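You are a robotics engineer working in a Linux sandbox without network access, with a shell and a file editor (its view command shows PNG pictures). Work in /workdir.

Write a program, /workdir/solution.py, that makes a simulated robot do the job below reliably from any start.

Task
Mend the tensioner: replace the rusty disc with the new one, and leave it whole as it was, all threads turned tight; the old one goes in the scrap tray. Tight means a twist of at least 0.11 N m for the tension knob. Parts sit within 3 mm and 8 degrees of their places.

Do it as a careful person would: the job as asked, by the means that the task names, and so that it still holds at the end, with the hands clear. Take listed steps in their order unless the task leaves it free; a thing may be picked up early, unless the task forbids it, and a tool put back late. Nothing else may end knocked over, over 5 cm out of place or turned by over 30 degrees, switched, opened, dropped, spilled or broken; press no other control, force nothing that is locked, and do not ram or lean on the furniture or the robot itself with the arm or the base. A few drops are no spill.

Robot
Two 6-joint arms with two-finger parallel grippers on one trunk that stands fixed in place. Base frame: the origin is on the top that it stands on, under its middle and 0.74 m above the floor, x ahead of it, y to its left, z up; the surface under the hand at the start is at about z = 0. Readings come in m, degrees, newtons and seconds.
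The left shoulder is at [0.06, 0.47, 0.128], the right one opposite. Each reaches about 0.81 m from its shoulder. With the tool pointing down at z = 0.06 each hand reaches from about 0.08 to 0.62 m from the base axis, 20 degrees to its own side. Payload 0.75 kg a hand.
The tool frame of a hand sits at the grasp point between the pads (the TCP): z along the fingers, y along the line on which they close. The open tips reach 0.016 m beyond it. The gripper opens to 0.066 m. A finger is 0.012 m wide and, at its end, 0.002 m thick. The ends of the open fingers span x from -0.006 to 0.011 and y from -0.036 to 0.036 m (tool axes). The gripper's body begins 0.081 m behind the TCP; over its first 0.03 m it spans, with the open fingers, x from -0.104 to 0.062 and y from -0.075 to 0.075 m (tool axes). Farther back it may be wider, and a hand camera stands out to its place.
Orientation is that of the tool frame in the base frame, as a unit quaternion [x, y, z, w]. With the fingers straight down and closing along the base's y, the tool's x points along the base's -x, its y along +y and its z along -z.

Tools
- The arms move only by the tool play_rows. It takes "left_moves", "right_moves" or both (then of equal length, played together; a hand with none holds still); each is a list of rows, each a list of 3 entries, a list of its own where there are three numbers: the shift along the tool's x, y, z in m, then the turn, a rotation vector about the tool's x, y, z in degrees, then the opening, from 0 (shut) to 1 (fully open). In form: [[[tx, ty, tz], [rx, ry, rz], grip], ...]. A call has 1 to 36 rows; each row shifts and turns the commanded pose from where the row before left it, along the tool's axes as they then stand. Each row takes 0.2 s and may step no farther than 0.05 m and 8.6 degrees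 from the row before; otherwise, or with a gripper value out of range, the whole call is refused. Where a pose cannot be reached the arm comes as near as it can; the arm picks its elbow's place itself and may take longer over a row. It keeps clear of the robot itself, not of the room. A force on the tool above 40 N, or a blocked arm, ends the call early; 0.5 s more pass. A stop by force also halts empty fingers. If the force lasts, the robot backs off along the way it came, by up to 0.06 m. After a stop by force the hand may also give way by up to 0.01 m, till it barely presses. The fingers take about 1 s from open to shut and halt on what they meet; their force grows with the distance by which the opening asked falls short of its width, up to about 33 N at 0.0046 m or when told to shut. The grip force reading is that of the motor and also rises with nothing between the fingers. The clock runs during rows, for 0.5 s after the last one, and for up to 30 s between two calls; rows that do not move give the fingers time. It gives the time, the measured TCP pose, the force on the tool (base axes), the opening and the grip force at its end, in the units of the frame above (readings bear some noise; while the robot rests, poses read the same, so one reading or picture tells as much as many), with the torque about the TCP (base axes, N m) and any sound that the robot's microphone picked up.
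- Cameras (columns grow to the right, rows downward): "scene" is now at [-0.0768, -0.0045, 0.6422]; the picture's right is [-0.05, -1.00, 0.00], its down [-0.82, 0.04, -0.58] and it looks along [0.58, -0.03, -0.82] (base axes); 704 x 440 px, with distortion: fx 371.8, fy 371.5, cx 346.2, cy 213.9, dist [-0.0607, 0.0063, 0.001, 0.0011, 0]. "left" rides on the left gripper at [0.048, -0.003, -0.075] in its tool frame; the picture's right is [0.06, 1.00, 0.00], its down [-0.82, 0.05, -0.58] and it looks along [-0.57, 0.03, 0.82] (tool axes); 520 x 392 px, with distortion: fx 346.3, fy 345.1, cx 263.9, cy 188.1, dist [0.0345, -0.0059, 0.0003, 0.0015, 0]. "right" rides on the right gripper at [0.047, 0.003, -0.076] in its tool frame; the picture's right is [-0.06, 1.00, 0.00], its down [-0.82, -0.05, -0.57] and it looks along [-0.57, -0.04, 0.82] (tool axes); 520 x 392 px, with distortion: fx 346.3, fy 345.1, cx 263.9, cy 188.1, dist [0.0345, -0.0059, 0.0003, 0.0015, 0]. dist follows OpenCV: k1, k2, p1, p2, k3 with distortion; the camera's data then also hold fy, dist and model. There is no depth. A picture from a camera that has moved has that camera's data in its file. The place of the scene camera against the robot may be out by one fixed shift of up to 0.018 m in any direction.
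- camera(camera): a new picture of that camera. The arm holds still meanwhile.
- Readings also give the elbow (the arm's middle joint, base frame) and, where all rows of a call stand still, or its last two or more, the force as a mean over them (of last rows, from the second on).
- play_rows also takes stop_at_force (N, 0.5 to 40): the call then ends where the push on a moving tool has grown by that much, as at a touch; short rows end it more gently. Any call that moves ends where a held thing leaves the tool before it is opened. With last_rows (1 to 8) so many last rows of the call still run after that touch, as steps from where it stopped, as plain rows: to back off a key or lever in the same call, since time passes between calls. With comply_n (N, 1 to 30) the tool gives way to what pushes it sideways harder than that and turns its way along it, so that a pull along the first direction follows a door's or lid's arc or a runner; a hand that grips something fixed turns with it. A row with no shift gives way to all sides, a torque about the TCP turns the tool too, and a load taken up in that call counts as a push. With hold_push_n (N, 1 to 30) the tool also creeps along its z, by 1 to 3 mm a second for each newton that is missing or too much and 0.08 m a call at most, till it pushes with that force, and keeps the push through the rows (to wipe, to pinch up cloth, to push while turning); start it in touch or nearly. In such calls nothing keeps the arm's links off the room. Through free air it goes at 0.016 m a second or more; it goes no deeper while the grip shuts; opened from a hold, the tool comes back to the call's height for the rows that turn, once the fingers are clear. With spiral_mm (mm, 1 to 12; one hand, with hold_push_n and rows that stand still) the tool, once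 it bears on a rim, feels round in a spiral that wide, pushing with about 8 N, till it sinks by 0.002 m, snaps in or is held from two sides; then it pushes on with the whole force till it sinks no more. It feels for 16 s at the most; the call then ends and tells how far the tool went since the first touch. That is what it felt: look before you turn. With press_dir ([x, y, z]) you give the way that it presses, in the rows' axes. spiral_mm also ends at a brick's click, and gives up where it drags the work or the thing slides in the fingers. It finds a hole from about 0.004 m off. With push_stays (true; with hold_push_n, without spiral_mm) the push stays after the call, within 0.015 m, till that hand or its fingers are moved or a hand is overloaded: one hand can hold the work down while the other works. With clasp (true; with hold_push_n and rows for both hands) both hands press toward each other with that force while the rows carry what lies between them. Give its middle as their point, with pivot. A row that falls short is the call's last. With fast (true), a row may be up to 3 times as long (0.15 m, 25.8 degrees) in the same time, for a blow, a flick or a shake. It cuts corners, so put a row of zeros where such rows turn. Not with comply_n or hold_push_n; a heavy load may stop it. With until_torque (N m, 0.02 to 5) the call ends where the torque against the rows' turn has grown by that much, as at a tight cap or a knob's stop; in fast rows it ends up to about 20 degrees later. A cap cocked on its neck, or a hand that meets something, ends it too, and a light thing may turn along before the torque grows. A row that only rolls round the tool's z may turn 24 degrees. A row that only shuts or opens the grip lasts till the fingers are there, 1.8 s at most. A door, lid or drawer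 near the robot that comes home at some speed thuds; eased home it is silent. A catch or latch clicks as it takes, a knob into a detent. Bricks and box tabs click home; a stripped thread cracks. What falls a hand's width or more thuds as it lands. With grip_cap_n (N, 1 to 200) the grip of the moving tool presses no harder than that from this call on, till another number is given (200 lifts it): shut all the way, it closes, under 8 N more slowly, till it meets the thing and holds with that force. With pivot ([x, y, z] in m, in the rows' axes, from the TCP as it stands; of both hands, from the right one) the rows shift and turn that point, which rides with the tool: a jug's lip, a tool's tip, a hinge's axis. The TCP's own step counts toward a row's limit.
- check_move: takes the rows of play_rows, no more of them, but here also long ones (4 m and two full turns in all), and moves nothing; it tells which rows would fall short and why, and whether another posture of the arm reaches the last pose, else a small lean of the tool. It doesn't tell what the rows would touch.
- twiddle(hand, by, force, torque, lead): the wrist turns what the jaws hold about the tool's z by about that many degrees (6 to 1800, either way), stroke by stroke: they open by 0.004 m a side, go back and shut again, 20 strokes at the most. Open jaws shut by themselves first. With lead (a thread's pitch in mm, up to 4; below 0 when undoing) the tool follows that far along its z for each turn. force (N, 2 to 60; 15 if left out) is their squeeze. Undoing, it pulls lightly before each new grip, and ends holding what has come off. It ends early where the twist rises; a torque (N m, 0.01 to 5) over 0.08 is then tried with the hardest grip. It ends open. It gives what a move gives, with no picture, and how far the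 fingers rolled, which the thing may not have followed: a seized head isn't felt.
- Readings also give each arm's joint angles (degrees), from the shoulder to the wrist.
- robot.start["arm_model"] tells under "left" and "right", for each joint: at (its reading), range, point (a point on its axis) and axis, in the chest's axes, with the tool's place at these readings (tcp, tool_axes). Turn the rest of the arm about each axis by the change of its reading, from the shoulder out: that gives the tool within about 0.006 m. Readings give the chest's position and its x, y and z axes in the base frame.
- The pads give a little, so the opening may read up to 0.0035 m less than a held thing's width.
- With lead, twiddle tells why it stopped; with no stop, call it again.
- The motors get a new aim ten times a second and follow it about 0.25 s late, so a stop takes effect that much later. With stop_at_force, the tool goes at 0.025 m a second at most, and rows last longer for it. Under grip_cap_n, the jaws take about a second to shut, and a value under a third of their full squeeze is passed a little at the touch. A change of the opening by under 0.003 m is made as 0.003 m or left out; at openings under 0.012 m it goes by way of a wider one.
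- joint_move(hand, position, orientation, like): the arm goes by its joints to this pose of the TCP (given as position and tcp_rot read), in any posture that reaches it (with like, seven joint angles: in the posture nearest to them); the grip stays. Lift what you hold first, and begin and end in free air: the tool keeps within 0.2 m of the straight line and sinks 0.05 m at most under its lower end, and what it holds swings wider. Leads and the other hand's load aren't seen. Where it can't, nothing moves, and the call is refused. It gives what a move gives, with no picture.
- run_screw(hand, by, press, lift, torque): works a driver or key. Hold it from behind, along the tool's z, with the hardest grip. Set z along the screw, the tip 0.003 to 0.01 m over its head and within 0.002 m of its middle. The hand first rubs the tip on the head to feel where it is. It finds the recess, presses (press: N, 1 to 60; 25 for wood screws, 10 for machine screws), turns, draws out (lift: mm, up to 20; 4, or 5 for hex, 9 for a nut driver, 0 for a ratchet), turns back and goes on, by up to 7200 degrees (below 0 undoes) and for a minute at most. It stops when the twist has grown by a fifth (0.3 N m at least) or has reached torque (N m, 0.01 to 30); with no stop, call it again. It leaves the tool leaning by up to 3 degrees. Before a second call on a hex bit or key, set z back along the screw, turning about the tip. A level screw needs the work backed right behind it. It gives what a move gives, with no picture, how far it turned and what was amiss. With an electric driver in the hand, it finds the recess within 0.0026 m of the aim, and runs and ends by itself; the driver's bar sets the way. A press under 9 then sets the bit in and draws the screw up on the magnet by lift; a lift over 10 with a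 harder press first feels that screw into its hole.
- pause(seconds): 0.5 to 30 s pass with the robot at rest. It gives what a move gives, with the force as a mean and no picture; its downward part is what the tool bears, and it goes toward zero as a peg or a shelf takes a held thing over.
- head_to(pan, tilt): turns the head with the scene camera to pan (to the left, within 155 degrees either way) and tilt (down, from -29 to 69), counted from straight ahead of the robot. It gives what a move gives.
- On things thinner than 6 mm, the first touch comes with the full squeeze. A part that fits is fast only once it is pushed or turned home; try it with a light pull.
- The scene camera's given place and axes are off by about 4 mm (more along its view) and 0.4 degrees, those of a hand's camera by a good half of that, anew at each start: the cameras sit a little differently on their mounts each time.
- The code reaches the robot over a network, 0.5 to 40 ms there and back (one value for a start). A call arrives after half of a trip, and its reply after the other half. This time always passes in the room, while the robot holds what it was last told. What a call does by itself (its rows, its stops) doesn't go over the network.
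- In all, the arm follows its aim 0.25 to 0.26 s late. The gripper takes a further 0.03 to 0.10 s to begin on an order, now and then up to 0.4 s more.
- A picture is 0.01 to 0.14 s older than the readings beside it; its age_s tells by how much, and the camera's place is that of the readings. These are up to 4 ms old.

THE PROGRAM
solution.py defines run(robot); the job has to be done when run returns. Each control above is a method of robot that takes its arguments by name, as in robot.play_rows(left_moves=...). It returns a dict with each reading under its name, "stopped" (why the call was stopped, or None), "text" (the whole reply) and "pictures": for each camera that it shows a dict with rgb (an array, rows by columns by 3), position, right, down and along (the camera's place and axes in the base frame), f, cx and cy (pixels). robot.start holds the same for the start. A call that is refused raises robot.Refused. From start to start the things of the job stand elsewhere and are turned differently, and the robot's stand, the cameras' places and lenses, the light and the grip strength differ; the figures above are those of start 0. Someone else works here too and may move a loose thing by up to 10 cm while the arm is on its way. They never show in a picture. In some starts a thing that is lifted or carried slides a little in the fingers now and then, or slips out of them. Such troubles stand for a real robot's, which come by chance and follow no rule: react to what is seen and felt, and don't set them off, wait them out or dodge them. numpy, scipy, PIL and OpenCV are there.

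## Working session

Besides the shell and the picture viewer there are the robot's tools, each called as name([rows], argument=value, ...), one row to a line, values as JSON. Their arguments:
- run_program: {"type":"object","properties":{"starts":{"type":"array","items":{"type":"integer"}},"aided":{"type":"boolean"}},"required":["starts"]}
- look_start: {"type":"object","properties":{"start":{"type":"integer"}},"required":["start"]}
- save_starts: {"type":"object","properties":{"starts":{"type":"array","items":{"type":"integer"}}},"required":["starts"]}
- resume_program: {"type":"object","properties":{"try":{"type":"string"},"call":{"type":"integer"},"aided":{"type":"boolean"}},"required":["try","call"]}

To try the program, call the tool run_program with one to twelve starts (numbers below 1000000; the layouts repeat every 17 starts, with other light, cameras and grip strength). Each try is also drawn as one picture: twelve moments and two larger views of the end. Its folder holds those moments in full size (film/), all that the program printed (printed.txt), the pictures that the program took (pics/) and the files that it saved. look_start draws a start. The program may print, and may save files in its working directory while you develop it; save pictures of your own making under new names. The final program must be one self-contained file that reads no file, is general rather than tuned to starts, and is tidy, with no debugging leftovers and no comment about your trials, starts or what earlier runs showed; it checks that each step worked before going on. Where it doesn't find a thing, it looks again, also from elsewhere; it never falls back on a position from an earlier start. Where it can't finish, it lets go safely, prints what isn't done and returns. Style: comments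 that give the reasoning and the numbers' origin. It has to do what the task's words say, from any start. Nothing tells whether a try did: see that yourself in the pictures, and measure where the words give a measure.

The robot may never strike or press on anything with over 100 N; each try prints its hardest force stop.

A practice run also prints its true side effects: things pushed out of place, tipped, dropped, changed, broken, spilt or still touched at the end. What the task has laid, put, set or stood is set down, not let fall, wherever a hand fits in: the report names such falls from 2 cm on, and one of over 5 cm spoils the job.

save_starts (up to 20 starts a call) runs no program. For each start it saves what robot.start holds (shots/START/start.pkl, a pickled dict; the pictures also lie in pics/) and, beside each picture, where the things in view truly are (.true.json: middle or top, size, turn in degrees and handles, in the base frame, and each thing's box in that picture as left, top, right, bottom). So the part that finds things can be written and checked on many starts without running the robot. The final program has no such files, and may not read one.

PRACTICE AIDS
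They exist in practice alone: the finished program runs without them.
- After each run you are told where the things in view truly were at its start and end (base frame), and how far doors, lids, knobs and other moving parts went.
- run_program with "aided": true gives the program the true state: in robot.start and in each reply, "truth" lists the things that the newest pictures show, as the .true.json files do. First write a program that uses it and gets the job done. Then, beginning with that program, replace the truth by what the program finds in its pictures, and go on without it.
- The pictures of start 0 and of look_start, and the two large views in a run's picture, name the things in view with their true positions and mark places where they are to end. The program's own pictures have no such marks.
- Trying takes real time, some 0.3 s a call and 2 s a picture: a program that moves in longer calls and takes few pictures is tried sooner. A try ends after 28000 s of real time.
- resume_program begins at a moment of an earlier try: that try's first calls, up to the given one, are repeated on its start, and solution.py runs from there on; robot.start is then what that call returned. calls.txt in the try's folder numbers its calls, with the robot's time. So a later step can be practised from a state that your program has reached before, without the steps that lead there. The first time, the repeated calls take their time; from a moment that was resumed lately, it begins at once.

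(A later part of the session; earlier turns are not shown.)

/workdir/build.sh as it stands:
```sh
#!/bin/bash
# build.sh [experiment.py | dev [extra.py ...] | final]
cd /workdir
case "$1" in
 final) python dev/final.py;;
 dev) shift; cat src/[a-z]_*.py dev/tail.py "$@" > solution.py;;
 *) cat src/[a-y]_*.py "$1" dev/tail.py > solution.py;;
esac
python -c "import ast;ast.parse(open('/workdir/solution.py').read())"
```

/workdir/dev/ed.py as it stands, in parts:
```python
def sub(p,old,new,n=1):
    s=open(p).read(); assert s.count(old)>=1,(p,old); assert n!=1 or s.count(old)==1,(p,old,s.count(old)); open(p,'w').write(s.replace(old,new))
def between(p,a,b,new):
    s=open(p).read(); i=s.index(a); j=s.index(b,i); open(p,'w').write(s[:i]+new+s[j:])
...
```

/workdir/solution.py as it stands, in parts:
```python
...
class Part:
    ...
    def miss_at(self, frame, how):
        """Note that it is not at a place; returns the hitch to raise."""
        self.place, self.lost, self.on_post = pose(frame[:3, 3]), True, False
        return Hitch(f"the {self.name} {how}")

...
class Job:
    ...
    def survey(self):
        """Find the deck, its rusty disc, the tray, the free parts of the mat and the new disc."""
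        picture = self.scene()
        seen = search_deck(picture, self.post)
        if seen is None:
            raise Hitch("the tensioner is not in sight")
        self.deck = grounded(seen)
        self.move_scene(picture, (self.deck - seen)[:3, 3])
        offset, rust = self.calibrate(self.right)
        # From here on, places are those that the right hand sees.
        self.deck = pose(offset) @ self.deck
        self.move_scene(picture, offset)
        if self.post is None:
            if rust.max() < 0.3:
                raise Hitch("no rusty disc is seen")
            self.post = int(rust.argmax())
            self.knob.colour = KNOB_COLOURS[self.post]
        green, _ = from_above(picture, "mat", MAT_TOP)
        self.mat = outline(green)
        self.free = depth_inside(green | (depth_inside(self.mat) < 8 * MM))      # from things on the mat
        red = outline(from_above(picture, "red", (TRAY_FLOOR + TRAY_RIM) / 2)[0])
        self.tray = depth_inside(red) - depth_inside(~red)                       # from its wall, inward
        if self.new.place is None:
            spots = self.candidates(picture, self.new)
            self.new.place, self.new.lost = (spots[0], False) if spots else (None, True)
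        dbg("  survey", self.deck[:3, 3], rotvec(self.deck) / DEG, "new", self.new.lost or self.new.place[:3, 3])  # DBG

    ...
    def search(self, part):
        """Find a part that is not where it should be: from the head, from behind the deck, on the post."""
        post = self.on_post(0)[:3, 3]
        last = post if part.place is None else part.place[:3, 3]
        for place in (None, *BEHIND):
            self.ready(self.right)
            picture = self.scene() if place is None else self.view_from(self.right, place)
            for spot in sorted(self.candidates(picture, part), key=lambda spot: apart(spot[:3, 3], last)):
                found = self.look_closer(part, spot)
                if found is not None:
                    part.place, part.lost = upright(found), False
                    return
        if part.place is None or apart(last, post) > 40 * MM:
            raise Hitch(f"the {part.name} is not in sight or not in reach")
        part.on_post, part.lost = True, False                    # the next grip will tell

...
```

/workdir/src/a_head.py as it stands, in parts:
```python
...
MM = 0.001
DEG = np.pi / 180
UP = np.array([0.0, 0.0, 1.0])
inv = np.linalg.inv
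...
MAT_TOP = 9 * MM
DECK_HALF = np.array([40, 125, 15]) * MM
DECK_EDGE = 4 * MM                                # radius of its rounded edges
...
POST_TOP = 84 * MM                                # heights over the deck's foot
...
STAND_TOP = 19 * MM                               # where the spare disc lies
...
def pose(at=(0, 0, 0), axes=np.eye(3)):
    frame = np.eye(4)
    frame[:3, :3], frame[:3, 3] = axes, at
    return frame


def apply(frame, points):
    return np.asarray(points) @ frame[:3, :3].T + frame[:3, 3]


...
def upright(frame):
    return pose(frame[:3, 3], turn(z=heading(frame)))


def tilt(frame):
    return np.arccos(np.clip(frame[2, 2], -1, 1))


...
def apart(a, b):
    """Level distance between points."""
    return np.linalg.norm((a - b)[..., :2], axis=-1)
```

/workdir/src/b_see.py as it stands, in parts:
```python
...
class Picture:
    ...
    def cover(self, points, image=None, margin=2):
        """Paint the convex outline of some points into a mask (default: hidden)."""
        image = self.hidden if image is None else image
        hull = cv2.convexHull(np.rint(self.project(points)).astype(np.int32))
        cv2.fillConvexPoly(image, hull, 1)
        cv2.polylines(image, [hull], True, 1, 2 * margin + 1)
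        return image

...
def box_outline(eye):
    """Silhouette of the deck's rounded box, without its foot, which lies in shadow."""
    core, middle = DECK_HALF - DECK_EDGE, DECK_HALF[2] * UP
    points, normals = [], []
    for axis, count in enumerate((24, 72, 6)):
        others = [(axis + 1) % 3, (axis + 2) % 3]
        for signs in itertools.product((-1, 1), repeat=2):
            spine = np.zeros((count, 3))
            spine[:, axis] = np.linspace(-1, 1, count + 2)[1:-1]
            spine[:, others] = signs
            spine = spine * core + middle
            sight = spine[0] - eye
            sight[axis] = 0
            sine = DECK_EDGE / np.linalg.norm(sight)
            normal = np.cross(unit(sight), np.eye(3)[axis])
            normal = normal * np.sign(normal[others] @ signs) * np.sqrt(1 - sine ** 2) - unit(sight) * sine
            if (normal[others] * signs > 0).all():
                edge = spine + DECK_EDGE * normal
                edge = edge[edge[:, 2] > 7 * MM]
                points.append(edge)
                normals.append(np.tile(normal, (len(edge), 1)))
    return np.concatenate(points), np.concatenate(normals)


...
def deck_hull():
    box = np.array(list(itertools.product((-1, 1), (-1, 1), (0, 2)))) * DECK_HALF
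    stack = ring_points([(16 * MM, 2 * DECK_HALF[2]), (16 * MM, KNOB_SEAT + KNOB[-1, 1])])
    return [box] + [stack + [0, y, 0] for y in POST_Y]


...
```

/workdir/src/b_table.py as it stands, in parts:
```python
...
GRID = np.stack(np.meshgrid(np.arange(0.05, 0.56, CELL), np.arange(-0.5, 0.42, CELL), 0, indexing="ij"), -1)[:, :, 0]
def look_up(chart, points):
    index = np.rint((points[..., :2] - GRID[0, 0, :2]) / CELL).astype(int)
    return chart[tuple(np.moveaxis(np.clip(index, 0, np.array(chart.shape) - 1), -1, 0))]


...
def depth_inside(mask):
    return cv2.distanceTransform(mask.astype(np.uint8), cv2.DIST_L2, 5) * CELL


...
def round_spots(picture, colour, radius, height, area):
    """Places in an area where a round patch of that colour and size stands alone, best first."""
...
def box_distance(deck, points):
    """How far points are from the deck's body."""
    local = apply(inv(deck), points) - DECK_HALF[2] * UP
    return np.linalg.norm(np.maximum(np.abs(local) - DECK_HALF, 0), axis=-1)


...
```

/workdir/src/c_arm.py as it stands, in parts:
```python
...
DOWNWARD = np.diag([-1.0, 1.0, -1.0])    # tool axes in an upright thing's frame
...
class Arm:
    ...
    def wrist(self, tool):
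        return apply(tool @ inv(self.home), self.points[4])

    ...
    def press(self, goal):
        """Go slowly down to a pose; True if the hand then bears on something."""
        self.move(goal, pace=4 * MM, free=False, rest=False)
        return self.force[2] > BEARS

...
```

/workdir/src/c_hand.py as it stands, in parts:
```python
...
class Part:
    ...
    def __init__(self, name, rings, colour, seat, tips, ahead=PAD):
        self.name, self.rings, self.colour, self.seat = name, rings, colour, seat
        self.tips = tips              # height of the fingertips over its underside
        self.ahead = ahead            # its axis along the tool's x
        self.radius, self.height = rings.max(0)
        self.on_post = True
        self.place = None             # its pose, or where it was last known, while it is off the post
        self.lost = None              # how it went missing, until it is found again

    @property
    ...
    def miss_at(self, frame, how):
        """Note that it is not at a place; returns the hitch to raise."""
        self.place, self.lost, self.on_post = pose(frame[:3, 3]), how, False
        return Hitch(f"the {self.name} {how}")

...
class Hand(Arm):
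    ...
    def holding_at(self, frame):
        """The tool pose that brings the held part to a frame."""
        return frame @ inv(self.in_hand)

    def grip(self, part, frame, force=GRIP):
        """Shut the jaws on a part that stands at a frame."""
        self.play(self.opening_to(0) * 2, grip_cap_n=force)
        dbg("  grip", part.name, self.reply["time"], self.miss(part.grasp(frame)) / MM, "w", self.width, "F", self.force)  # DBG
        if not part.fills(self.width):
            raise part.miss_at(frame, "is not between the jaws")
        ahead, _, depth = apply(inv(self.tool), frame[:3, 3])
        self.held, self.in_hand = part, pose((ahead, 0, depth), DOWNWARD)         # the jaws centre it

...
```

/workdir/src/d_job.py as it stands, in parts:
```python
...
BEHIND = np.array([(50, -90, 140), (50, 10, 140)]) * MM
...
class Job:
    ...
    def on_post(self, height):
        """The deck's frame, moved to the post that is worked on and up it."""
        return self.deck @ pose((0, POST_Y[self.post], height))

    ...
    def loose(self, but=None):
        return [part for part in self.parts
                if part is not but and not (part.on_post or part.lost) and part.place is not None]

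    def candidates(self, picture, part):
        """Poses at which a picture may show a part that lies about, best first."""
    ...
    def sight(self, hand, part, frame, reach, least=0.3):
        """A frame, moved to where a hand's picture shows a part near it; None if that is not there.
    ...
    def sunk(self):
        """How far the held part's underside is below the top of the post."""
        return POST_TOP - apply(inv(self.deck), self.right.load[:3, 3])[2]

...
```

```bash
cd /workdir && sed -n 1,345p src/d_job.py
```

```text
# ---------------------------------------------------------------------------
# The job
# ---------------------------------------------------------------------------
TRIES = 6                # of each step
ROLL_END = 168 * DEG     # the wrist rolls 175 degrees either way
STROKE = ROLL_END / np.pi * PITCH        # how far a roll from end to end moves the knob
LIGHT = 12               # N: a grip in which the knob can shift, so that it does not drag the deck
TWIST = 0.19             # N m: the 0.11 asked for, with room for the wrist's friction and the reading's noise
# Places for the fingertips, in the deck's frame: to calibrate each hand with
# the whole deck in view, and to see the strip that the deck hides from the head.
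VIEWS = {"right": np.array([(-30, 0, 180), (-15, 20, 145), (-20, -30, 140)]) * MM,
         "left": np.array([(-20, 75, 150), (0, 100, 140)]) * MM}
BEHIND = np.array([(50, -90, 140), (50, 10, 140)]) * MM
YAWS = np.array([0, 30, -30, 60, -60, 88, -88]) * DEG    # of the hand against the deck, in the order of liking
LEANS = np.array([0, 10, -10, 20, -20]) * DEG            # about the line on which the jaws close
HEAD_TURNS = [(0, 56), (-18, 50), (18, 50)]          # pan and tilt, for a second look at the table


class Job:
    def __init__(self, robot):
        self.robot = robot
        self.right, self.left = self.hands = Hand(robot, "right"), Hand(robot, "left")
        self.scene_gains = white_balance(robot.start["pictures"]["scene"]["rgb"])
        self.scene_shift = np.zeros(3)
        self.head_turns = 0
        self.calibrated = set()
        self.deck = self.post = self.stand = self.mat_end = None
        self.mat = self.free = self.tray = None          # maps on GRID
        # The knob is held on the wrist's axis, so that a roll turns it on the spot.
        # A disc bears on its thin rim alone, which needs 3 mm of finger below it.
        self.knob = Part("knob", KNOB, None, KNOB_SEAT, 3.5 * MM, ahead=0)
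        self.cup = Part("spring cup", CUP, "not mat", CUP_SEAT, 4 * MM)
        self.old = Part("rusty disc", DISC, "rust", DISC_SEAT, -0.5 * MM)
        self.new = Part("new disc", DISC, "not mat", DISC_SEAT, -1 * MM)
        self.new.on_post = False
        self.parts = self.knob, self.cup, self.old, self.new
        self.knob_height = KNOB_SEAT

    # -- the tensioner and the table -----------------------------------------
    def scene(self):
        """A picture from the head, with the hands out of its way."""
        for hand in self.hands:
            self.withdraw(hand)
        data = self.robot.camera(camera="scene")["pictures"]["scene"]
        return Picture(data, pose(self.scene_shift) @ given_frame(data), self.scene_gains)

    def move_scene(self, picture, offset):
        """Correct the head camera's place, which is given only to 18 mm."""
        self.scene_shift = self.scene_shift + offset
        picture.frame = pose(offset) @ picture.frame

    def turn_head(self):
        pan, down = HEAD_TURNS[self.head_turns % len(HEAD_TURNS)]
        self.head_turns += 1
        self.robot.head_to(pan=pan, tilt=down)

    def on_post(self, height):
        """The deck's frame, moved to the post that is worked on and up it."""
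        return self.deck @ pose((0, POST_Y[self.post], height))

    def view_from(self, hand, place):
        """A hand's picture from a place over the deck."""
        self.travel(hand, hand.eased(hand_at(pose(apply(self.deck, place), turn(z=heading(self.deck))), 0)))
        return hand.look()

    def calibrate(self, hand):
        """Find how a hand is turned and shifted against its readings, from views of the deck.

        Returns how far the hand sees the deck from where it is believed to be,
        and how rusty the posts' discs look.
        """
        skews, rust = [], []
        for place in VIEWS[hand.side]:
            picture = self.view_from(hand, place)
            seen = search_deck(picture, self.post, heading(self.deck))
            if seen is None:
                continue
            rust.append(rust_shares(picture, seen))
            skews.append(self.deck[:3, :3] @ seen[:3, :3].T @ hand.skew)
            in_view = apply(inv(hand.tool), seen[:3, 3])
            # The skew is 2 to 6 degrees: much more means that the deck has been turned.
            if np.linalg.norm(rotvec(skews[-1])) > 9 * DEG:
                raise Hitch("the tensioner is not where it was")
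            hand.skew = Rotation.from_matrix(skews).mean().as_matrix()
            offset = apply(hand.tool, in_view) - self.deck[:3, 3]
            hand.shift[2] -= offset[2]
            dbg("  skew", hand.side, rotvec(skews[-1]) / DEG, hand.shift / MM, offset / MM, rust[-1])  # DBG
        if not skews or np.linalg.norm(offset[:2]) > 30 * MM:
            raise Hitch("the tensioner is not where it was")
        self.calibrated.add(hand.side)
        return offset * [1, 1, 0], np.mean(rust, 0)

    def survey(self):
        """Find the deck, its rusty disc, the tray, the free parts of the mat and the new disc."""
        picture = self.scene()
        seen = search_deck(picture, self.post)
        if seen is None:
            raise Hitch("the tensioner is not in sight")
        self.deck = grounded(seen)
        self.move_scene(picture, (self.deck - seen)[:3, 3])
        offset, rust = self.calibrate(self.right)
        # From here on, places are those that the right hand sees.
        self.deck = pose(offset) @ self.deck
        self.move_scene(picture, offset)
        if self.post is None:
            if rust.max() < 0.3:
                raise Hitch("no rusty disc is seen")
            self.post = int(rust.argmax())
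            self.knob.colour = KNOB_COLOURS[self.post]
        green, _ = from_above(picture, "mat", MAT_TOP)
        self.mat = outline(green)
        if not self.mat.any():
            raise Hitch("the mat is not in sight")
        self.mat_end = GRID[self.mat][:, 0].max()
        self.free = depth_inside(green | (depth_inside(self.mat) < 8 * MM))      # from things on the mat
        red = outline(from_above(picture, "red", (TRAY_FLOOR + TRAY_RIM) / 2)[0])
        self.tray = depth_inside(red) - depth_inside(~red)                       # from its wall, inward
        if self.new.place is None:
            spots = self.candidates(picture, self.new)
            self.new.place, self.new.lost = (spots[0], None) if spots else (None, "is not seen")
        dbg("  survey", self.deck[:3, 3], rotvec(self.deck) / DEG, "new", self.new.lost or self.new.place[:3, 3])  # DBG

    def track_deck(self, picture):
        """Correct the deck's pose from a close picture: it slides easily."""
        knobs = knob_seats(self.post, self.knob_height if self.knob.on_post else None)
        # A deck that lies with an end on something may also sink.
        sinks = tilt(self.deck) > 1 * DEG
        slack = np.r_[3 * MM, 3 * MM, (0.1 + 0.4 * sinks) * MM, 0.2 * sinks * DEG, 0, 2 * DEG]
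        deck, good, share = fit(picture, deck_shape(knobs), self.deck, slack, 12)
        colours = [picture.share(apply(deck, ring_points([(11 * MM, 12 * MM)]) + seat), colour)
                   for colour, seat in knob_seats(self.post)]
        dbg("  deck", (deck @ inv(self.deck) @ self.on_post(POST_TOP) - self.on_post(POST_TOP))[:3, 3] / MM, rotvec(inv(self.deck) @ deck) / DEG, good, round(share, 2), np.round(colours, 1))  # DBG
        if good < 20 or share < 0.22 or any(colour < 0.4 for colour in colours):
            raise Hitch("the tensioner is not where it was")
        self.deck = deck

    # -- the loose parts -----------------------------------------------------
    def loose(self, but=None):
        return [part for part in self.parts
                if part is not but and not (part.on_post or part.lost) and part.place is not None]

    def candidates(self, picture, part):
        """Poses at which a picture may show a part that lies about, best first."""
        def spots(colour, level, area):
            found = round_spots(picture, colour, part.radius, level + part.rings[:, 1].mean(), area)
            return [pose((*spot[:2], level if look_up(self.mat, spot) else 0)) for spot in found]

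        box, *stacks = (apply(self.deck, hull) for hull in deck_hull())
        for stack in stacks:
            picture.cover(stack, margin=1)
        # On the white deck and on the table beside the mat, only a coloured part stands out.
        top, coloured = self.on_post(2 * DECK_HALF[2])[2, 3], part.colour != "not mat"
        on_deck = spots(part.colour, top, box_distance(self.deck, GRID + (top - 10 * MM) * UP) == 0) if coloured else []
        picture.cover(box, margin=1)
        area = depth_inside(~self.mat) < (90 if coloured else 10) * MM
        for other in self.loose(part):
            area &= apart(GRID, other.place[:3, 3]) > other.radius + part.radius - 3 * MM
        colour, on_stand = part.colour if coloured else "not mat red", []
        # The new disc starts on a stand, and may fall back on it. Empty, that looks much like a part.
        by_stand = area if self.stand is None else apart(GRID, self.stand) < 18 * MM
        if part is self.new:
            on_stand = spots(colour, STAND_TOP, by_stand)
        return on_stand + spots(colour, MAT_TOP, area if coloured or self.stand is None and part is self.cup else area & ~by_stand) + on_deck

    def sight(self, hand, part, frame, reach, least=0.3):
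        """A frame, moved to where a hand's picture shows a part near it; None if that is not there.

        least: the share of its outline that must show; twice as much of a disc's sharp rim.
        """
        found, good, share = fit(hand.look(), part.shape, upright(frame), part.slack(6 * MM, 6 * MM), reach)
        dbg("  seen", part.name, found[2, 3] / MM, (found - frame)[:3, 3] / MM, good, round(share, 2))  # DBG
        seen = good >= 10 and share > least * (2 if part.rings is DISC else 1)
        return pose(found[:3, 3], frame[:3, :3]) if seen else None

    def look_closer(self, part, spot):
        """A part's pose as a hand sees it over a spot; None if it is not there or cannot be got at."""
        hand = self.nearest(part, spot)
        if hand is None:
            return None
        frame = self.approach(hand, part, spot, LEANS)
        self.ready(hand)
        hand.opening_to(FULL_OPENING)
        self.travel(hand, hand.eased(raised(part.grasp(frame), 90 * MM)))
        return self.sight(hand, part, frame, 24)

    def search(self, part):
        """Find a part that is not where it should be: on the post, from the head, from behind the deck."""
        post = self.on_post(0)[:3, 3]
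        last = post if part.place is None else part.place[:3, 3]
        if part.lost == "slipped" and apart(last, post) < 25 * MM:
            part.on_post, part.lost = True, None                 # most likely; taking it off will tell
            return
        for place in (None, *BEHIND):
            self.ready(self.right)
            picture = self.scene() if place is None else self.view_from(self.right, place)
            for spot in sorted(self.candidates(picture, part), key=lambda spot: apart(spot[:3, 3], last)):
                found = self.look_closer(part, spot)
                if found is not None:
                    part.place, part.lost = upright(found), None
                    return
        raise Hitch(f"the {part.name} is not in sight or not in reach")

    # -- moving about --------------------------------------------------------
    def clearance(self, tool, width, part=None, on_deck=False):
        """The hand's least distance from deck, tray and other parts, and from the card behind the mat."""
        points = apply(tool, hand_points(width))
        gaps = [(stack_distance if on_deck else deck_distance)(self.deck, points)]
        if self.mat_end is not None:
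            # The card's foot is 30 mm or more behind the mat, and it leans back by 30 degrees.
            gaps.append(self.mat_end + 25 * MM + 0.45 * points[:, 2] - points[:, 0])
            gaps.append(np.maximum(np.abs(look_up(self.tray, points)), points[:, 2] - TRAY_RIM))
        for other in self.loose(part):
            beside = apart(points, other.place[:3, 3]) - other.radius
            gaps.append(np.maximum(beside, points[:, 2] - other.place[2, 3] - other.height))
        return np.min(gaps)

    def room(self, hand, part, frame):
        """The less of a hand's clearance and its reach to spare, with a part at a frame between its jaws."""
        tool = hand.holding_at(frame) if hand.held is part else part.grasp(frame)
        on_deck = frame[2, 3] > MAT_TOP + 1.5 * DECK_HALF[2]
        spare = hand.spare(hand.wrist(tool)) - 1.4 * MM * tilt(tool @ pose(axes=DOWNWARD)) / DEG    # leaning, it is wider
        return min(self.clearance(tool, 2 * part.radius + WIDE_GAP, part, on_deck), spare)

    def approach(self, hand, part, place, leans=(0,)):
        """A frame at a part's place, turned so that a hand has room there; it leans no more than it must."""
        x, y, _ = place[:3, 3] - hand.shoulder
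        options = []
        for lean, yaw in itertools.product(leans, heading(self.deck) + YAWS):
            if abs(np.arctan2(y, x) - yaw) < ROLL_END - 5 * DEG:
                frame = pose(place[:3, 3], turn(z=yaw) @ turn(y=lean))
                room = self.room(hand, part, frame)
                options.append(((min(room, 5 * MM), -abs(lean), min(room, 12 * MM)), frame))
        return max(options, key=lambda option: option[0])[1]

    def best_room(self, hand, part, place, leans=(0,)):
        return self.room(hand, part, self.approach(hand, part, place, leans))

    def nearest(self, part, place, first=None):
        """A hand that can grip a part at a place, if need be leaning; None if neither can."""
        hands = sorted(self.hands, key=lambda hand: hand is not first)
        rooms = [min(self.best_room(hand, part, place, LEANS), 4 * MM) for hand in hands]
        return hands[np.argmax(rooms)] if max(rooms) > 0.5 * MM else None

    def safe_height(self):
        """Of the TCP, with the fingertips and what they hold well over the knobs."""
        top = 0.15 if self.deck is None else apply(self.deck, np.concatenate(deck_hull()))[:, 2].max()
        return top + TIP + 16 * MM

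    def travel(self, hand, goal):
        """Go to a pose: low, but over pegs, tray and parts, where the way is free; else over the knobs."""
        part = hand.held
        for height in (TIP + 55 * MM, self.safe_height()):
            up, over = (hand.eased(raised(end, max(height - end[2, 3], 0))) for end in (hand.tool, goal))
            way = [between(up, over, share) for share in np.linspace(0, 1, 12)]
            if min(self.clearance(tool, hand.width, part) for tool in way) > 15 * MM:
                break
        corners = [corner for corner, end in ((up, hand.tool), (over, goal)) if (corner - end)[2, 3] > 3 * MM]
        hand.move(*corners, goal, pace=(25 if part else 40) * MM)

    def face_deck(self):
        """Roll the right wrist so that its camera sees the deck from the front; False if it does already."""
        hand = self.right
        facing = hand.solve(hand.as_read(hand_at(self.on_post(KNOB_SEAT), 0)), hand.joints * [1, 1, 1, 1, 1, 0])
        spin = facing[5] - hand.joints[5]
        return abs(spin) > 10 * DEG and hand.play(hand.rolling(spin))

    def rise(self, hand):
        """Draw the hand up, the way the posts point."""
        missing = self.safe_height() - hand.tool[2, 3]
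        if missing > 3 * MM:
            way = UP if self.deck is None else self.deck[:3, 2]
            hand.move(hand.eased(pose(missing * way) @ hand.tool), pace=15 * MM, free=False)
        if hand is self.right and self.post is not None and hand.joints[5] < -15 * DEG:
            self.face_deck()                               # else the short way round passes the wrist's end

    def withdraw(self, hand):
        """Go up and aside, out of the head camera's view and of the other arm's way."""
        aside = pose((0.25, 0.4 * np.sign(hand.shoulder[1]), 0.28), DOWNWARD)
        if apart(hand.tool[:3, 3], aside[:3, 3]) > 30 * MM:
            self.rise(hand)
            hand.move(aside, pace=48 * MM)

    def ready(self, hand):
        """Make way for a hand, and calibrate it before its first use."""
        self.withdraw(self.left if hand is self.right else self.right)
        if hand.side not in self.calibrated:
            hand.shift -= self.calibrate(hand)[0]

    # -- picking up ----------------------------------------------------------
    def over_post(self, part):
        """Bring the open right hand over the post, and see where that is now."""
        hand = self.right
        hand.opening_to(2 * part.radius + GAP)
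        self.travel(hand, hand_at(self.on_post(POST_TOP), 24 * MM, part.ahead))
        picture = hand.look()
        self.track_deck(picture)
        return picture

    def sunk(self):
        """How far the held part's underside is below the top of the post."""
        return POST_TOP - apply(inv(self.deck), self.right.load[:3, 3])[2]

    def slide_to(self, depth):
        """Move the held part along the post until it is sunk by so much."""
        hand = self.right
        hand.move(hand.tool @ pose((depth - self.sunk()) * UP), pace=8 * MM, free=False)

    def grip_on_post(self, part):
        self.right.settle(part.grasp(self.on_post(part.seat)), 0.7 * MM)
        self.right.grip(part, self.on_post(part.seat))

    def part_discs(self, disc):
        """Lift the upper disc most of the way. The one under it may cling to it: then both go back."""
        hand = self.right
        for _ in range(4):
            self.grip_on_post(disc)
            self.slide_to(9 * MM)
            if lower_disc_seen(hand.look(), self.on_post(DISC_SEAT)):
                return
            self.slide_to(POST_TOP - DISC_SEAT - 2 * MM)
            hand.let_go()
        raise Hitch("the two discs do not part")

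    def take_off(self, part):
        """Lift a part off the post."""
        if part is self.knob:
            self.unscrew()
        else:
            picture = self.over_post(part)
            if (part is self.old and rust_shares(picture, self.deck)[self.post] < 0.3
                    or part is self.cup and not spring_seen(picture, self.on_post(CUP_SEAT))):
                raise part.miss_at(self.on_post(part.seat), "is not on the post")
            (self.grip_on_post if part is self.cup else self.part_discs)(part)
        self.slide_to(-16 * MM)
        part.on_post = False
        self.face_deck()

    def fetch(self, hand, part, leans):
        """Pick a part up from where it lies, looking again at each stage of the way down."""
        frame = self.approach(hand, part, part.place, leans)
        dbg("  fetch", part.name, hand.side, frame[:3, 3], heading(frame) / DEG, tilt(frame) / DEG, self.room(hand, part, frame))  # DBG
        hand.opening_to(2 * part.radius + WIDE_GAP)
        self.travel(hand, hand.eased(raised(part.grasp(frame), 60 * MM)))
        for height, reach in ((25 * MM, 20), (6 * MM, 12), (None, 8)):
            found = self.sight(hand, part, frame, reach, 0.2 if height else 0.3)
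```

```bash
cd /workdir && sed -n 346,700p src/d_job.py; cat src/z_run.py; cat dev/tail.py; cat dev/ed.py; cat dev/final.py
```

```text
            if found is not None:
                frame, part.place = found, upright(found)
            elif height:                                   # from closest, the hand's shadow may hide it
                raise part.miss_at(frame, "is not where it was")
            if height:
                hand.move(raised(part.grasp(frame), height), pace=15 * MM)
        if part is self.new and abs(frame[2, 3] - STAND_TOP - 2 * MM) < 6 * MM:
            self.stand = frame[:3, 3]
            hand.settle(part.grasp(frame))
        elif part.rings is DISC:
            # A disc that lies flat is only caught with the fingertips right on the surface.
            hand.settle(hand_at(frame, 4 * MM, part.ahead), 1.5 * MM)
            under = hand.touch_down(raised(hand_at(frame, 0, part.ahead), 5 * MM * np.sin(tilt(frame))))
            if part is self.new and under > 2.2 * MM:      # its rim is then 3.5 mm lower than it should be
                raise part.miss_at(frame, "lies upside down")
        else:
            hand.settle(part.grasp(frame))
        hand.look()  # DBG
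        hand.grip(part, frame)
        hand.in_hand = hand.in_hand @ inv(frame) @ upright(frame)
        hand.move(raised(hand.tool, 22 * MM), pace=8 * MM, free=False)
        hand.check_load(hand.look())

    def pick(self, hand, part, leans=(0,)):
        self.ready(hand)
        if part.on_post:
            self.take_off(part)
        else:
            self.fetch(hand, part, leans)

    # -- putting down --------------------------------------------------------
    def free_spot(self, part, hands):
        """A free place on the mat, near by, where all these hands can grip a part."""
        room = np.minimum(self.free, deck_distance(self.deck, GRID + MAT_TOP * UP))
        for other in self.loose(part):
            room = np.minimum(room, apart(GRID, other.place[:3, 3]) - 25 * MM)
        spare = np.min([hand.spare(GRID) for hand in hands], 0)
        # Little of the mat is in reach of both arms: that is kept for handing over, and used to the edge.
        free = (room > 25 * MM) & (depth_inside(self.mat) > (18 if len(hands) > 1 else 30) * MM)
        for hand in set(self.hands) - set(hands):
            free &= apart(GRID, hand.shoulder) > REACH + 30 * MM
        # Reach to spare and mat all round are worth a longer way: the part may be pushed aside.
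        cost = apart(GRID, hands[0].load[:3, 3]) - 8 * np.minimum(spare, 18 * MM)
        cost -= np.minimum(np.minimum(spare, depth_inside(self.mat)), 100 * MM)
        spots, cost, free, spare = (chart[::2, ::5] for chart in (GRID, cost, free, spare))
        # The hands disagree by some millimetres, so reach comes first. Then room:
        # right over the knobs the gripper's body has just 6 mm.
        for reach, need in np.array([(10, 10), (10, 5), (3, 3)]) * MM:
            good = free & (spare > reach)
            for spot in spots[good][cost[good].argsort()] + MAT_TOP * UP:
                if all(self.best_room(hand, part, pose(spot)) > need for hand in hands):
                    return self.approach(hands[0], part, pose(spot))
        raise Hitch(f"there is no room for the {part.name}")

    def set_down(self, hand, place):
        """Lower the held part onto a place and let go; False if it meets something else first."""
        part = hand.held
        hand.move(hand.holding_at(raised(place, 8 * MM)), pace=12 * MM)
        if hand.touch_down(hand.holding_at(place)) > 8 * MM:
            return False
        part.place = pose(hand.load[:3, 3])
        hand.let_go()
        hand.move(raised(hand.tool, 40 * MM), pace=15 * MM)
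        return True

    def park(self, hand, *others):
        """Stand the held part on the mat, where this hand or others will take it up again."""
        part = hand.held
        place = self.free_spot(part, (hand, *others))
        dbg("  park", part.name, place[:3, 3], heading(place) / DEG)  # DBG
        self.travel(hand, hand.holding_at(raised(place, 30 * MM)))
        hand.check_load(hand.look())
        if not self.set_down(hand, place):
            self.free = np.minimum(self.free, apart(GRID, place[:3, 3]))
            raise Hitch(f"something lies where the {part.name} was to stand")
        found = self.sight(hand, part, part.place, 12)
        if found is None:
            raise part.miss_at(part.place, "does not stand where it was put")
        part.place = found

    def scrap(self, hand):
        """Lay the held disc into the tray, as far as can be from its walls and from the deck."""
        part = hand.held
        room = np.minimum(self.tray, deck_distance(self.deck, GRID + TRAY_RIM * UP) - 8 * MM)
        if room.max() < 20 * MM:
            raise Hitch("the tray is not in sight")
        place = self.approach(hand, part, pose(GRID[room > room.max() - 2 * MM].mean(0) + TRAY_FLOOR * UP))
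        self.travel(hand, hand.holding_at(raised(place, 45 * MM)))
        picture = hand.look()
        picture.cover(apply(hand.load, ring_points(part.rings)))
        floor = apply(place, ring_points([(12 * MM, 0), (22 * MM, 0)], 32))
        dbg("  tray", place[:3, 3], heading(place) / DEG, self.room(hand, part, place), picture.share(floor, "pink"))  # DBG
        if not (picture.share(floor, "pink") > 0.8 and self.set_down(hand, place)):
            raise Hitch("the tray is not where it was")
        picture = hand.look()
        face = picture.share(apply(part.place, ring_points([(9 * MM, 1 * MM)])), "rust")
        around = picture.share(apply(part.place, ring_points([(21 * MM, 0)])), "pink")
        dbg("  in tray", face, around)  # DBG
        if not (face > 0.3 and around > 0.5):
            raise part.miss_at(part.place, "is not in the tray")

    # -- onto the post -------------------------------------------------------
    def thread_on(self):
        """Get the post into the held part's hole.

        The hole leaves under 1 mm of play, and a firm push beside it would tip
        the part in the jaws. So the hand feels its way, aims anew after a miss,
        and only then searches in a spiral.
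        """
        hand, part = self.right, self.right.held
        # Beside the hole a part stops within 1.5 mm of the top; the knob meets its thread 5 mm down.
        need = (3.6 if part is self.knob else 5.5) * MM
        for attempt in range(6):
            self.travel(hand, hand.holding_at(self.on_post(POST_TOP + 18 * MM)))
            picture = hand.look()
            self.track_deck(picture)
            hand.check_load(picture)
            hand.settle(hand.holding_at(self.on_post(POST_TOP + 4 * MM)), 0.8 * MM)
            inside = hand.holding_at(self.on_post(POST_TOP - 8 * MM))
            hand.feel(inside)
            dbg("  probe", part.name, self.sunk() / MM)  # DBG
            if attempt >= 3 and self.sunk() < 2 * MM:
                hand.play(hand.still(4), hold_push_n=5, spiral_mm=4)
                dbg("  spiral", self.sunk() / MM, hand.force)  # DBG
            if 2 * MM < self.sunk() < need:
                hand.press(inside)
                dbg("  pressed", self.sunk() / MM, hand.force)  # DBG
            if self.sunk() > need:
                part.on_post = True
                # The post now says best where the part is in the hand.
                hand.in_hand[:2, 3] = apply(inv(hand.tool), self.on_post(POST_TOP - self.sunk())[:3, 3])[:2]
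                return
        raise Hitch(f"the {part.name} does not find the post")

    def put_on(self, hand):
        """Slide the held part down the post to its seat."""
        part = hand.held
        self.thread_on()
        depth = POST_TOP - part.seat
        for _ in range(5):
            if self.sunk() < depth - 12 * MM and hand.press(hand.holding_at(self.on_post(POST_TOP - self.sunk() - 12 * MM))):
                hand.play(hand.lean())                     # it binds: ease off and go on
        above = hand.touch_down(hand.holding_at(self.on_post(part.seat)))
        dbg("  seated", part.name, self.sunk() / MM, depth / MM)  # DBG
        if above > 3 * MM:
            raise Hitch(f"the {part.name} sticks on the post")
        hand.let_go()
        hand.move(hand_at(self.on_post(POST_TOP), 24 * MM), pace=15 * MM)
        if part is self.cup and not spring_seen(hand.look(), self.on_post(CUP_SEAT)):
            raise Hitch("the spring is not seen in its cup")

    # -- the knob ------------------------------------------------------------
    def see_knob(self):
        """From over the post, measure the knob's height on it, to about 1 mm."""
        picture, middle = self.over_post(self.knob), self.on_post((KNOB_SEAT + KNOB_FREE) / 2)
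        frame, good, _ = fit(picture, self.knob.shape, middle, np.r_[0.3 * MM, 0.3 * MM, 5 * MM, 0, 0, 0], 10)
        dbg("  knob height", apply(inv(self.deck), frame[:3, 3])[2] / MM, good)  # DBG
        if good < 12:
            raise self.knob.miss_at(middle, "is not on the post")
        self.knob_height = np.clip(apply(inv(self.deck), frame[:3, 3])[2], KNOB_SEAT, KNOB_FREE)

    def grip_knob(self, roll, force=GRIP):
        """See where the knob is, centre the open jaws on it at a roll of the wrist and shut them."""
        hand = self.right
        if self.face_deck():
            self.track_deck(hand.look())
        else:
            hand.move(self.knob.grasp(self.on_post(self.knob_height)), pace=15 * MM)
        knob = self.on_post(self.knob_height)
        if roll is not None:
            hand.play(hand.rolling(roll - hand.joints[5]))
        axes = hand.tool[:3, :3]
        upright = turn(*np.cross(axes[:, 2], -self.deck[:3, 2])) @ axes
        hand.settle(pose(self.knob.grasp(knob)[:3, 3], upright), 1.2 * MM, 3)
        hand.grip(self.knob, knob, force)

    def is_fast(self):
        """A light pull tells whether the held knob is on its thread."""
        hand = self.right
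        hand.play(hand.lean(7 * MM * self.deck[:3, 2]) + hand.still(2))
        dbg("  pull", hand.force)  # DBG
        if hand.force[2] > -BEARS:
            hand.move(hand.tool @ pose(-2.5 * MM * UP), free=False, rest=False)
        fast = hand.force[2] < -BEARS
        if fast:
            hand.play(hand.lean())
        return fast

    def unscrew(self):
        """Turn the knob off its thread, and keep hold of it."""
        hand = self.right
        self.see_knob()
        for _ in range(14):
            self.grip_knob(ROLL_END)
            hand.play(hand.lean(1.5 * MM * self.deck[:3, 2]) + hand.rolling(-2 * ROLL_END))
            self.knob_height = min(self.knob_height + STROKE, KNOB_FREE)
            dbg("  stroke", hand.reply["time"], self.knob_height / MM, hand.force, hand.width)  # DBG
            if self.knob_height == KNOB_FREE and not self.is_fast():
                return
            hand.let_go()
        raise Hitch("the knob does not come off")

    def set_on(self, hand):
        """Stand the held knob on the start of its thread."""
        self.thread_on()
        self.knob_height = KNOB_FREE
        hand.let_go()                                      # it rights itself, and is gripped anew for turning

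    def twist_holds(self):
        """Creep on with the hardest grip until the twist is reached; False if it does not build up.

        On its seat, the knob's twist grows by about 0.006 N m a degree.
        """
        hand, twists = self.right, []
        hand.play(hand.lean(), grip_cap_n=33)
        while len(twists) < 16 and hand.joints[5] < ROLL_END + 2 * DEG:
            hand.play(hand.rolling(2.5 * DEG) + hand.still(2))
            twists.append(hand.torque[2])
            dbg("    twist", hand.joints[5] / DEG, hand.torque, hand.force, hand.width)  # DBG
            if len(twists) >= 3 and not 0.06 < np.mean(twists[-3:]) < TWIST:
                return np.mean(twists[-3:]) >= TWIST
        return False

    def tighten(self):
        """Turn the knob down, stroke by stroke, until it is tight."""
        hand = self.right
        for _ in range(12):
            near = self.knob_height < KNOB_SEAT + 1.5 * STROKE
            self.grip_knob(-ROLL_END, GRIP if near else LIGHT)
            hand.play(hand.lean(-3 * MM * self.deck[:3, 2]))             # a slight push lets the thread catch
            while hand.joints[5] < ROLL_END - 20 * DEG:
                if hand.play(hand.rolling(ROLL_END - hand.joints[5], (8 if near else 23.5) * DEG), until_torque=0.1):
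                    break
                dbg("  torque stop", hand.joints[5] / DEG, hand.torque)  # DBG
                if self.twist_holds():
                    hand.let_go()
                    self.face_deck()
                    return
            self.knob_height = max(self.knob_height - STROKE, KNOB_SEAT)
            dbg("  stroke", hand.reply["time"], self.knob_height / MM, hand.force, hand.torque, hand.width)  # DBG
            hand.let_go()
        raise Hitch("the knob does not get tight")

    # -- the steps -----------------------------------------------------------
    def free_new_disc(self):
        """If the deck lies on the new disc or too near it, slide the deck away by its knob."""
        hand = self.right
        for _ in range(3):
            if self.new.lost:
                self.search(self.new)
            dbg("  room at new disc", self.best_room(hand, self.new, self.new.place))  # DBG
            frame = self.approach(hand, self.new, self.new.place)
            if self.clearance(self.new.grasp(frame), 2 * self.new.radius + WIDE_GAP, self.new) > 3 * MM:
                return
            away = -np.sign(apply(inv(self.deck), frame[:3, 3])[1]) * unit(self.deck[:3, 1] * [1, 1, 0])
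            self.see_knob()
            self.grip_knob(None)
            # The soft arm trails by about 12 mm under this drag.
            hand.move(pose(36 * MM * away) @ hand.tool, pace=4 * MM, free=False, rest=False)
            hand.let_go()
            self.new.place = None
            self.survey()
        raise Hitch("the new disc cannot be got at")

    def bring(self, part, hand, put):
        """Get a part into a hand and put it somewhere.

        If that hand cannot grip it upright, the part is first stood where it can.
        """
        if part.lost:
            self.search(part)
        if not (hand is self.right if part.on_post else self.best_room(hand, part, part.place) > 2 * MM):
            helper = self.right if part.on_post else self.nearest(part, part.place, hand)
            if helper is None:
                raise part.miss_at(part.place, "cannot be got at")
            self.pick(helper, part, LEANS)
            self.park(helper, hand)
        self.pick(hand, part)
        put(hand)

    def scrap_old(self):
        """A disc that has slipped into the tray is laid down anew, unless the wall is in the fingers' way."""
        old = self.old
        if old.lost:
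            self.search(old)
        in_tray = not old.on_post and look_up(self.tray, old.place[:3, 3]) > 0
        if not in_tray or self.best_room(self.left, old, old.place) > 2 * MM:
            self.bring(old, self.left, self.scrap)

    def fasten(self):
        """Put the knob back and tighten it. One that is tight too high up is cocked, and has to come off again."""
        if self.knob.on_post:
            self.see_knob()
        else:
            self.bring(self.knob, self.right, self.set_on)
        self.tighten()
        self.see_knob()
        if self.knob_height > KNOB_SEAT + 2.5 * MM:
            raise self.knob.miss_at(self.on_post(self.knob_height), "does not sit at its height")

    def make_safe(self):
        """Free the hands without dropping or dragging anything, and take them clear."""
        for hand in self.hands:
            if hand.opening == 0 and (hand.held is None or hand.held.on_post):
                hand.let_go()
            if hand.held:
                self.rise(hand)
                self.park(hand)
            self.withdraw(hand)

    def persist(self, step, survey=True):
        """Try a step until it works, looking at everything anew after each hitch."""
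        for attempt in range(TRIES):
            try:
                if attempt and survey:
                    self.make_safe()
                    if attempt > 1:
                        self.turn_head()
                    self.survey()
                step()
                return True
            except (Hitch, self.robot.Refused) as hitch:
                print(f"Hitch: {hitch}.")
                dbg("HITCH", hitch)  # DBG
        return False

    def steps(self):
        right = self.right
        return [
            ("find the tensioner and the parts", self.survey),
            ("free the new disc", self.free_new_disc),
            ("take the knob off", lambda: self.bring(self.knob, right, self.park)),
            ("take the cup and spring off", lambda: self.bring(self.cup, right, self.park)),
            ("put the rusty disc in the tray", self.scrap_old),
            ("put the new disc on", lambda: self.bring(self.new, right, self.put_on)),
            ("put the cup and spring back", lambda: self.bring(self.cup, right, self.put_on)),
            ("put the knob back and tighten it", self.fasten),
        ]
def run(robot):
    job = Job(robot)
    job = start_job(job)  # DBG
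    undone, stuck = [], False
    for name, step in job.steps():
        if skip(job, [n for n, _ in job.steps()].index(name)): continue  # DBG
        if stuck or not job.persist(step):
            undone.append(name)
            # Once the rusty disc is off the post, the tensioner can be put together wherever it lies.
            stuck = stuck or step != job.scrap_old or job.old.on_post
    if not job.persist(job.make_safe, survey=False):
        undone.append("take the hands clear")
    print("Not done: " + "; ".join(undone) + "." if undone else "Done.")
import pickle, time as _time, copy, zlib, base64, io, traceback
np.set_printoptions(precision=2, suppress=True, linewidth=200)
LOG=[]
_F=open('dbg.txt','w')
def dbg(*a): print(len(LOG)-1,*[(x.round(4).tolist() if isinstance(x,np.ndarray) and 0<np.abs(x).max()<0.6 and x.size==3 and a[0].strip() in('survey','park','fetch','tray') else round(float(x),4) if isinstance(x,float) else x) for x in a],file=_F,flush=True)
class Rec:
    def __init__(s, robot): s.r=robot; s.start=robot.start; s.Refused=robot.Refused; LOG.append(('start',{},robot.start))
    def __getattr__(s, name):
        f=getattr(s.r,name)
        def g(**k):
            r=f(**k); LOG.append((name,k,r))
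            if r.get('stopped') or 'reach,' in r['text'] or 'heard' in r['text'] or 'fall short' in r['text']: dbg('!!',name,r.get('time'),[l[:150] for l in r['text'].split('\n') if 'reach,' in l or 'heard' in l or 'stopped' in l or 'fall short' in l])
            return r
        return g
_run=run
def run(robot):
    t=_time.time()
    try: _run(Rec(robot))
    except Exception: traceback.print_exc(file=_F); _F.flush(); raise
    finally:
        pickle.dump(LOG,open('log.pkl','wb')); print('calls',len(LOG),'real',round(_time.time()-t))
class _P(pickle.Pickler):
    def persistent_id(s,o):
        if isinstance(o,Rec): return 'robot'
        if isinstance(o,type) and o in (Job,Hand,Part): return o.__name__
        if isinstance(o,dict) and 'text' in o and 'pictures' in o: return 'reply'
def state(job):
    f=io.BytesIO(); _P(f).dump(job); return f.getvalue()
def restore(s,robot):
    u=pickle.Unpickler(io.BytesIO(s)); 
    class U(pickle.Unpickler):
        def persistent_load(s,k): return robot if k=='robot' else robot.start if k=='reply' else globals()[k]
    return U(io.BytesIO(s)).load()
JOB=[None]
def keep(hand,data):
    job=JOB[0]
    LOG[-1][2]['kept']=dict(side=hand.side,tool=hand.tool,mount=hand.mount,gains=hand.gains,width=hand.width,deck=job.deck,post=job.post,held=hand.held and hand.held.name,in_hand=copy.copy(hand.in_hand),places={p.name:p.place for p in job.parts},knob_height=job.knob_height)
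RESUME=None
def start_job(job):
    JOB[0]=restore(zlib.decompress(base64.b64decode(RESUME[1])),job.robot) if RESUME else job; return JOB[0]
def skip(job,number):
    if RESUME and number<RESUME[0]: return True
    dbg('=== step',number,max(h.reply['time'] for h in job.hands)); open(f'state{number}.z','wb').write(zlib.compress(state(job))); return False

def sub(p,old,new,n=1):
    s=open(p).read(); assert s.count(old)>=1,(p,old); assert n!=1 or s.count(old)==1,(p,old,s.count(old)); open(p,'w').write(s.replace(old,new))
def between(p,a,b,new):
    s=open(p).read(); i=s.index(a); j=s.index(b,i); open(p,'w').write(s[:i]+new+s[j:])
A,B,T,C,H,D,Z=['/workdir/src/'+n for n in ('a_head.py','b_see.py','b_table.py','c_arm.py','c_hand.py','d_job.py','z_run.py')]
import glob
parts=[''.join(l for l in open(f) if not l.rstrip().endswith('# DBG')).strip('\n') for f in sorted(glob.glob('/workdir/src/[a-z]_*.py'))]
open('/workdir/solution.py','w').write('\n\n\n'.join(parts)+'\n')
```

```bash
cd /workdir && cat > /tmp/e1.py <<'EOF'
from ed import *
between(D,'    def candidates(self, picture, part):','    def sight(self','''    def candidates(self, picture, part):
        """Poses at which a picture may show a part that lies about, best first."""
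        def spots(level, area):
            colour = part.colour if coloured else "not mat red"
            found = round_spots(picture, colour, part.radius, level + part.rings[:, 1].mean(), area)
            return [pose((*spot[:2], level if look_up(self.mat, spot) else 0)) for spot in found]

        box, *stacks = (apply(self.deck, hull) for hull in deck_hull())
        for stack in stacks:
            picture.cover(stack, margin=1)
        # On the white deck and on the table beside the mat, only a coloured part stands out.
        top, coloured = self.on_post(2 * DECK_HALF[2])[2, 3], part.colour != "not mat"
        on_deck = spots(top, box_distance(self.deck, GRID + (top - 10 * MM) * UP) == 0) if coloured else []
        picture.cover(box, margin=1)
        area = depth_inside(~self.mat) < (90 if coloured else 10) * MM
        for other in self.loose(part):
            area &= apart(GRID, other.place[:3, 3]) > other.radius + part.radius - 3 * MM
        if coloured:
            return spots(MAT_TOP, area) + on_deck
        # The new disc starts on a stand and may fall back on it. Empty, the stand looks much like a part.
        if self.stand is None:
            return spots(STAND_TOP if part is self.new else MAT_TOP, area)
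        by_stand = apart(GRID, self.stand) < 18 * MM
        return (spots(STAND_TOP, by_stand) if part is self.new else []) + spots(MAT_TOP, area & ~by_stand)

''')
between(D,'        post = self.on_post(0)[:3, 3]\n        last =','        for place in (None, *BEHIND):','''        post = self.on_post(0)[:3, 3]
        last = post if part.place is None else part.place[:3, 3]
        # What went missing at the post is most likely still on it. Taking it off will tell.
        part.tried_post = not part.tried_post and part.place is not None and apart(last, post) < 25 * MM
        if part.tried_post:
            part.on_post, part.lost = True, None
            return
''')
sub(H,'''        self.lost = None              # how it went missing, until it is found again
''','''        self.lost = False             # it went missing, and has to be found again
        self.tried_post = False       # since it was last held, it has been sought on the post
''')
sub(H,'self.place, self.lost, self.on_post = pose(frame[:3, 3]), how, False','self.place, self.lost, self.on_post = pose(frame[:3, 3]), True, False')
sub(H,'''        ahead, _, depth = apply(inv(self.tool), frame[:3, 3])
''','''        part.tried_post = False
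        ahead, _, depth = apply(inv(self.tool), frame[:3, 3])
''')
sub(D,'part.on_post, part.lost = True, None','part.on_post, part.lost = True, False')
sub(D,'part.place, part.lost = upright(found), None','part.place, part.lost = upright(found), False')
sub(D,'''self.new.place, self.new.lost = (spots[0], None) if spots else (None, "is not seen")''','self.new.place, self.new.lost = (spots[0], False) if spots else (None, True)')
sub(D,'''        spare = hand.spare(hand.wrist(tool)) - 1.4 * MM * tilt(tool @ pose(axes=DOWNWARD)) / DEG    # leaning, it is wider
''','''        lean = tilt(tool @ pose(axes=DOWNWARD))
        spare = hand.spare(hand.wrist(tool)) - 1.4 * MM * lean / DEG      # check_move: leaning, it needs more room
''')
sub(D,'''            if self.sunk() < depth - 12 * MM and hand.press(hand.holding_at(self.on_post(POST_TOP - self.sunk() - 12 * MM))):
''','''            lower = POST_TOP - self.sunk() - 12 * MM
            if lower > part.seat and hand.press(hand.holding_at(self.on_post(lower))):
''')
sub(D,'''        depth = POST_TOP - part.seat
        for _ in range(5):''','''        for _ in range(5):''')
sub(D,'self.sunk() / MM, depth / MM)  # DBG','self.sunk() / MM, (POST_TOP - part.seat) / MM)  # DBG')
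sub(B,'sine = DECK_EDGE / np.linalg.norm(sight)','sine = min(DECK_EDGE / np.linalg.norm(sight), 1)')
EOF
PYTHONPATH=dev python /tmp/e1.py && ./build.sh dev && cat dev/lib.py && cat /tmp/t1.py && awk 'length>120 && !/# DBG/ {print FILENAME": "FNR}' src/*.py
```

```text
import sys, glob, pickle, json, time
sys.path.insert(0,'/workdir/dev')
from ld import *
for f in sorted(glob.glob('/workdir/src/[a-y]_*.py')): exec(compile(open(f).read(),f,'exec'),globals())
def given(p):
    M=np.array([p['right'],p['down'],p['along']]).T; U,_,Vt=np.linalg.svd(M); return pose(p['position'],U@Vt)
def shot(n):
    st=pickle.load(open(f'/workdir/shots/{n}/start.pkl','rb'))
    tr=json.load(open(glob.glob(f'/workdir/shots/{n}/pics/*scene*.true.json')[0]))['things']
    return st,tr
SHOTS=sorted(int(d.split('/')[-1]) for d in glob.glob('/workdir/shots/*'))
def overlay(pic,items=(),sc=2,box=None):
    im=(255*np.clip(pic.rgb/255.,0,1)**0.7).astype('u1'); im[pic.hidden>0]=(im[pic.hidden>0]*0.7+[0,0,50]).astype('u1')
    im=cv2.resize(im,None,fx=sc,fy=sc,interpolation=cv2.INTER_CUBIC)
    for shape,T in items:
        for P,N,a,b in shape(apply(inv(T),pic.eye)):
            for uv in pic.project(apply(T,P)): cv2.circle(im,tuple(int(v) for v in (uv+.5)*sc),1,(255,255,0),-1)
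    if box is not None: im=im[box[1]*sc:box[3]*sc,box[0]*sc:box[2]*sc]
    return im
def dbg(*a): print(*a)
def plot(x,y,c=None,size=(300,300),title=''):
    im=np.full((size[1],size[0],3),255,'u1'); x=np.asarray(x,float);y=np.asarray(y,float)
    lo=np.array([x.min(),y.min()]);hi=np.array([x.max(),y.max()])+1e-9
    f=lambda a,b:(int(10+(a-lo[0])/(hi[0]-lo[0])*(size[0]-20)),int(size[1]-10-(b-lo[1])/(hi[1]-lo[1])*(size[1]-40)))
    cv2.line(im,f(lo[0],0),f(hi[0],0),(200,200,200));cv2.line(im,f(0,lo[1]),f(0,hi[1]),(200,200,200))
    for i,(a,b) in enumerate(zip(x,y)): cv2.circle(im,f(a,b),2,[(0,0,255),(255,0,0),(0,150,0),(0,0,0)][int(c[i])%4 if c is not None else 0],-1)
    cv2.putText(im,f'{title} x {lo[0]:.2f}..{hi[0]:.2f} y {lo[1]:.2f}..{hi[1]:.2f}',(20,14),0,0.4,(0,0,0),1); return im
def keep(*a): pass
def pics(run):
    L=load(run); out={}
    for i,(n,k,r) in enumerate(L):
        if 'kept' in r:
            K=r['kept']; sd=K.get('side','right'); pic=Picture(r['pictures'][sd],K['tool']@K['mount'],K['gains']); hide_fingers(pic,K['tool'],K['width']); pic.K=K; pic.raw=r['pictures'][sd]['rgb']; pic.truth=r.get('truth'); out[i]=pic
    return out
import sys; sys.path.insert(0,'/workdir/dev')
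from idf import *
dbg=lambda *a:None
import lib; lib.dbg=dbg
class FR:
    def __init__(s,st): s.start=st
    def camera(s,camera): return s.start
for n in range(17):
    st,tr=shot(n); t=time.time(); job=Job(FR(st)); job.withdraw=lambda h:None
    job.calibrate=lambda h:(np.zeros(3),np.array([0,0,1,0.])); job.survey()
    h=job.right
    out=[f"{n} deck {job.deck[:2,3].round(3)} tilt {tilt(job.deck)/DEG:.1f} new room {job.best_room(h,job.new,job.new.place)/MM:.0f}"]
    for part,hands in ((job.knob,(h,)),(job.cup,(h,)),(job.old,job.hands)):
        h.read=part.grasp(job.on_post(0.1)); h.in_hand=inv(h.read)@job.on_post(0.1); part.on_post=False; h.held=part
        try: f=job.free_spot(part,hands); part.place=f; out.append(f"{part.name[:3]} {heading(f)/DEG:.0f}"+f" @{f[:2,3].round(3)} r{min(job.best_room(x,part,f) for x in hands)/MM:.0f} s{min(x.spare(f[:3,3]) for x in hands)/MM:.0f} m{look_up(depth_inside(job.mat),f[:3,3])/MM:.0f}")
        except Hitch as e: out.append(str(e))
    room=np.minimum(job.tray,deck_distance(job.deck,GRID+TRAY_RIM*UP)-8*MM); tp=GRID[room>room.max()-2*MM].mean(0)+TRAY_FLOOR*UP; out.append(f"tray room {job.best_room(job.left,job.old,pose(tp))/MM:.0f} t {time.time()-t:.1f}")
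    print(' | '.join(out))
```

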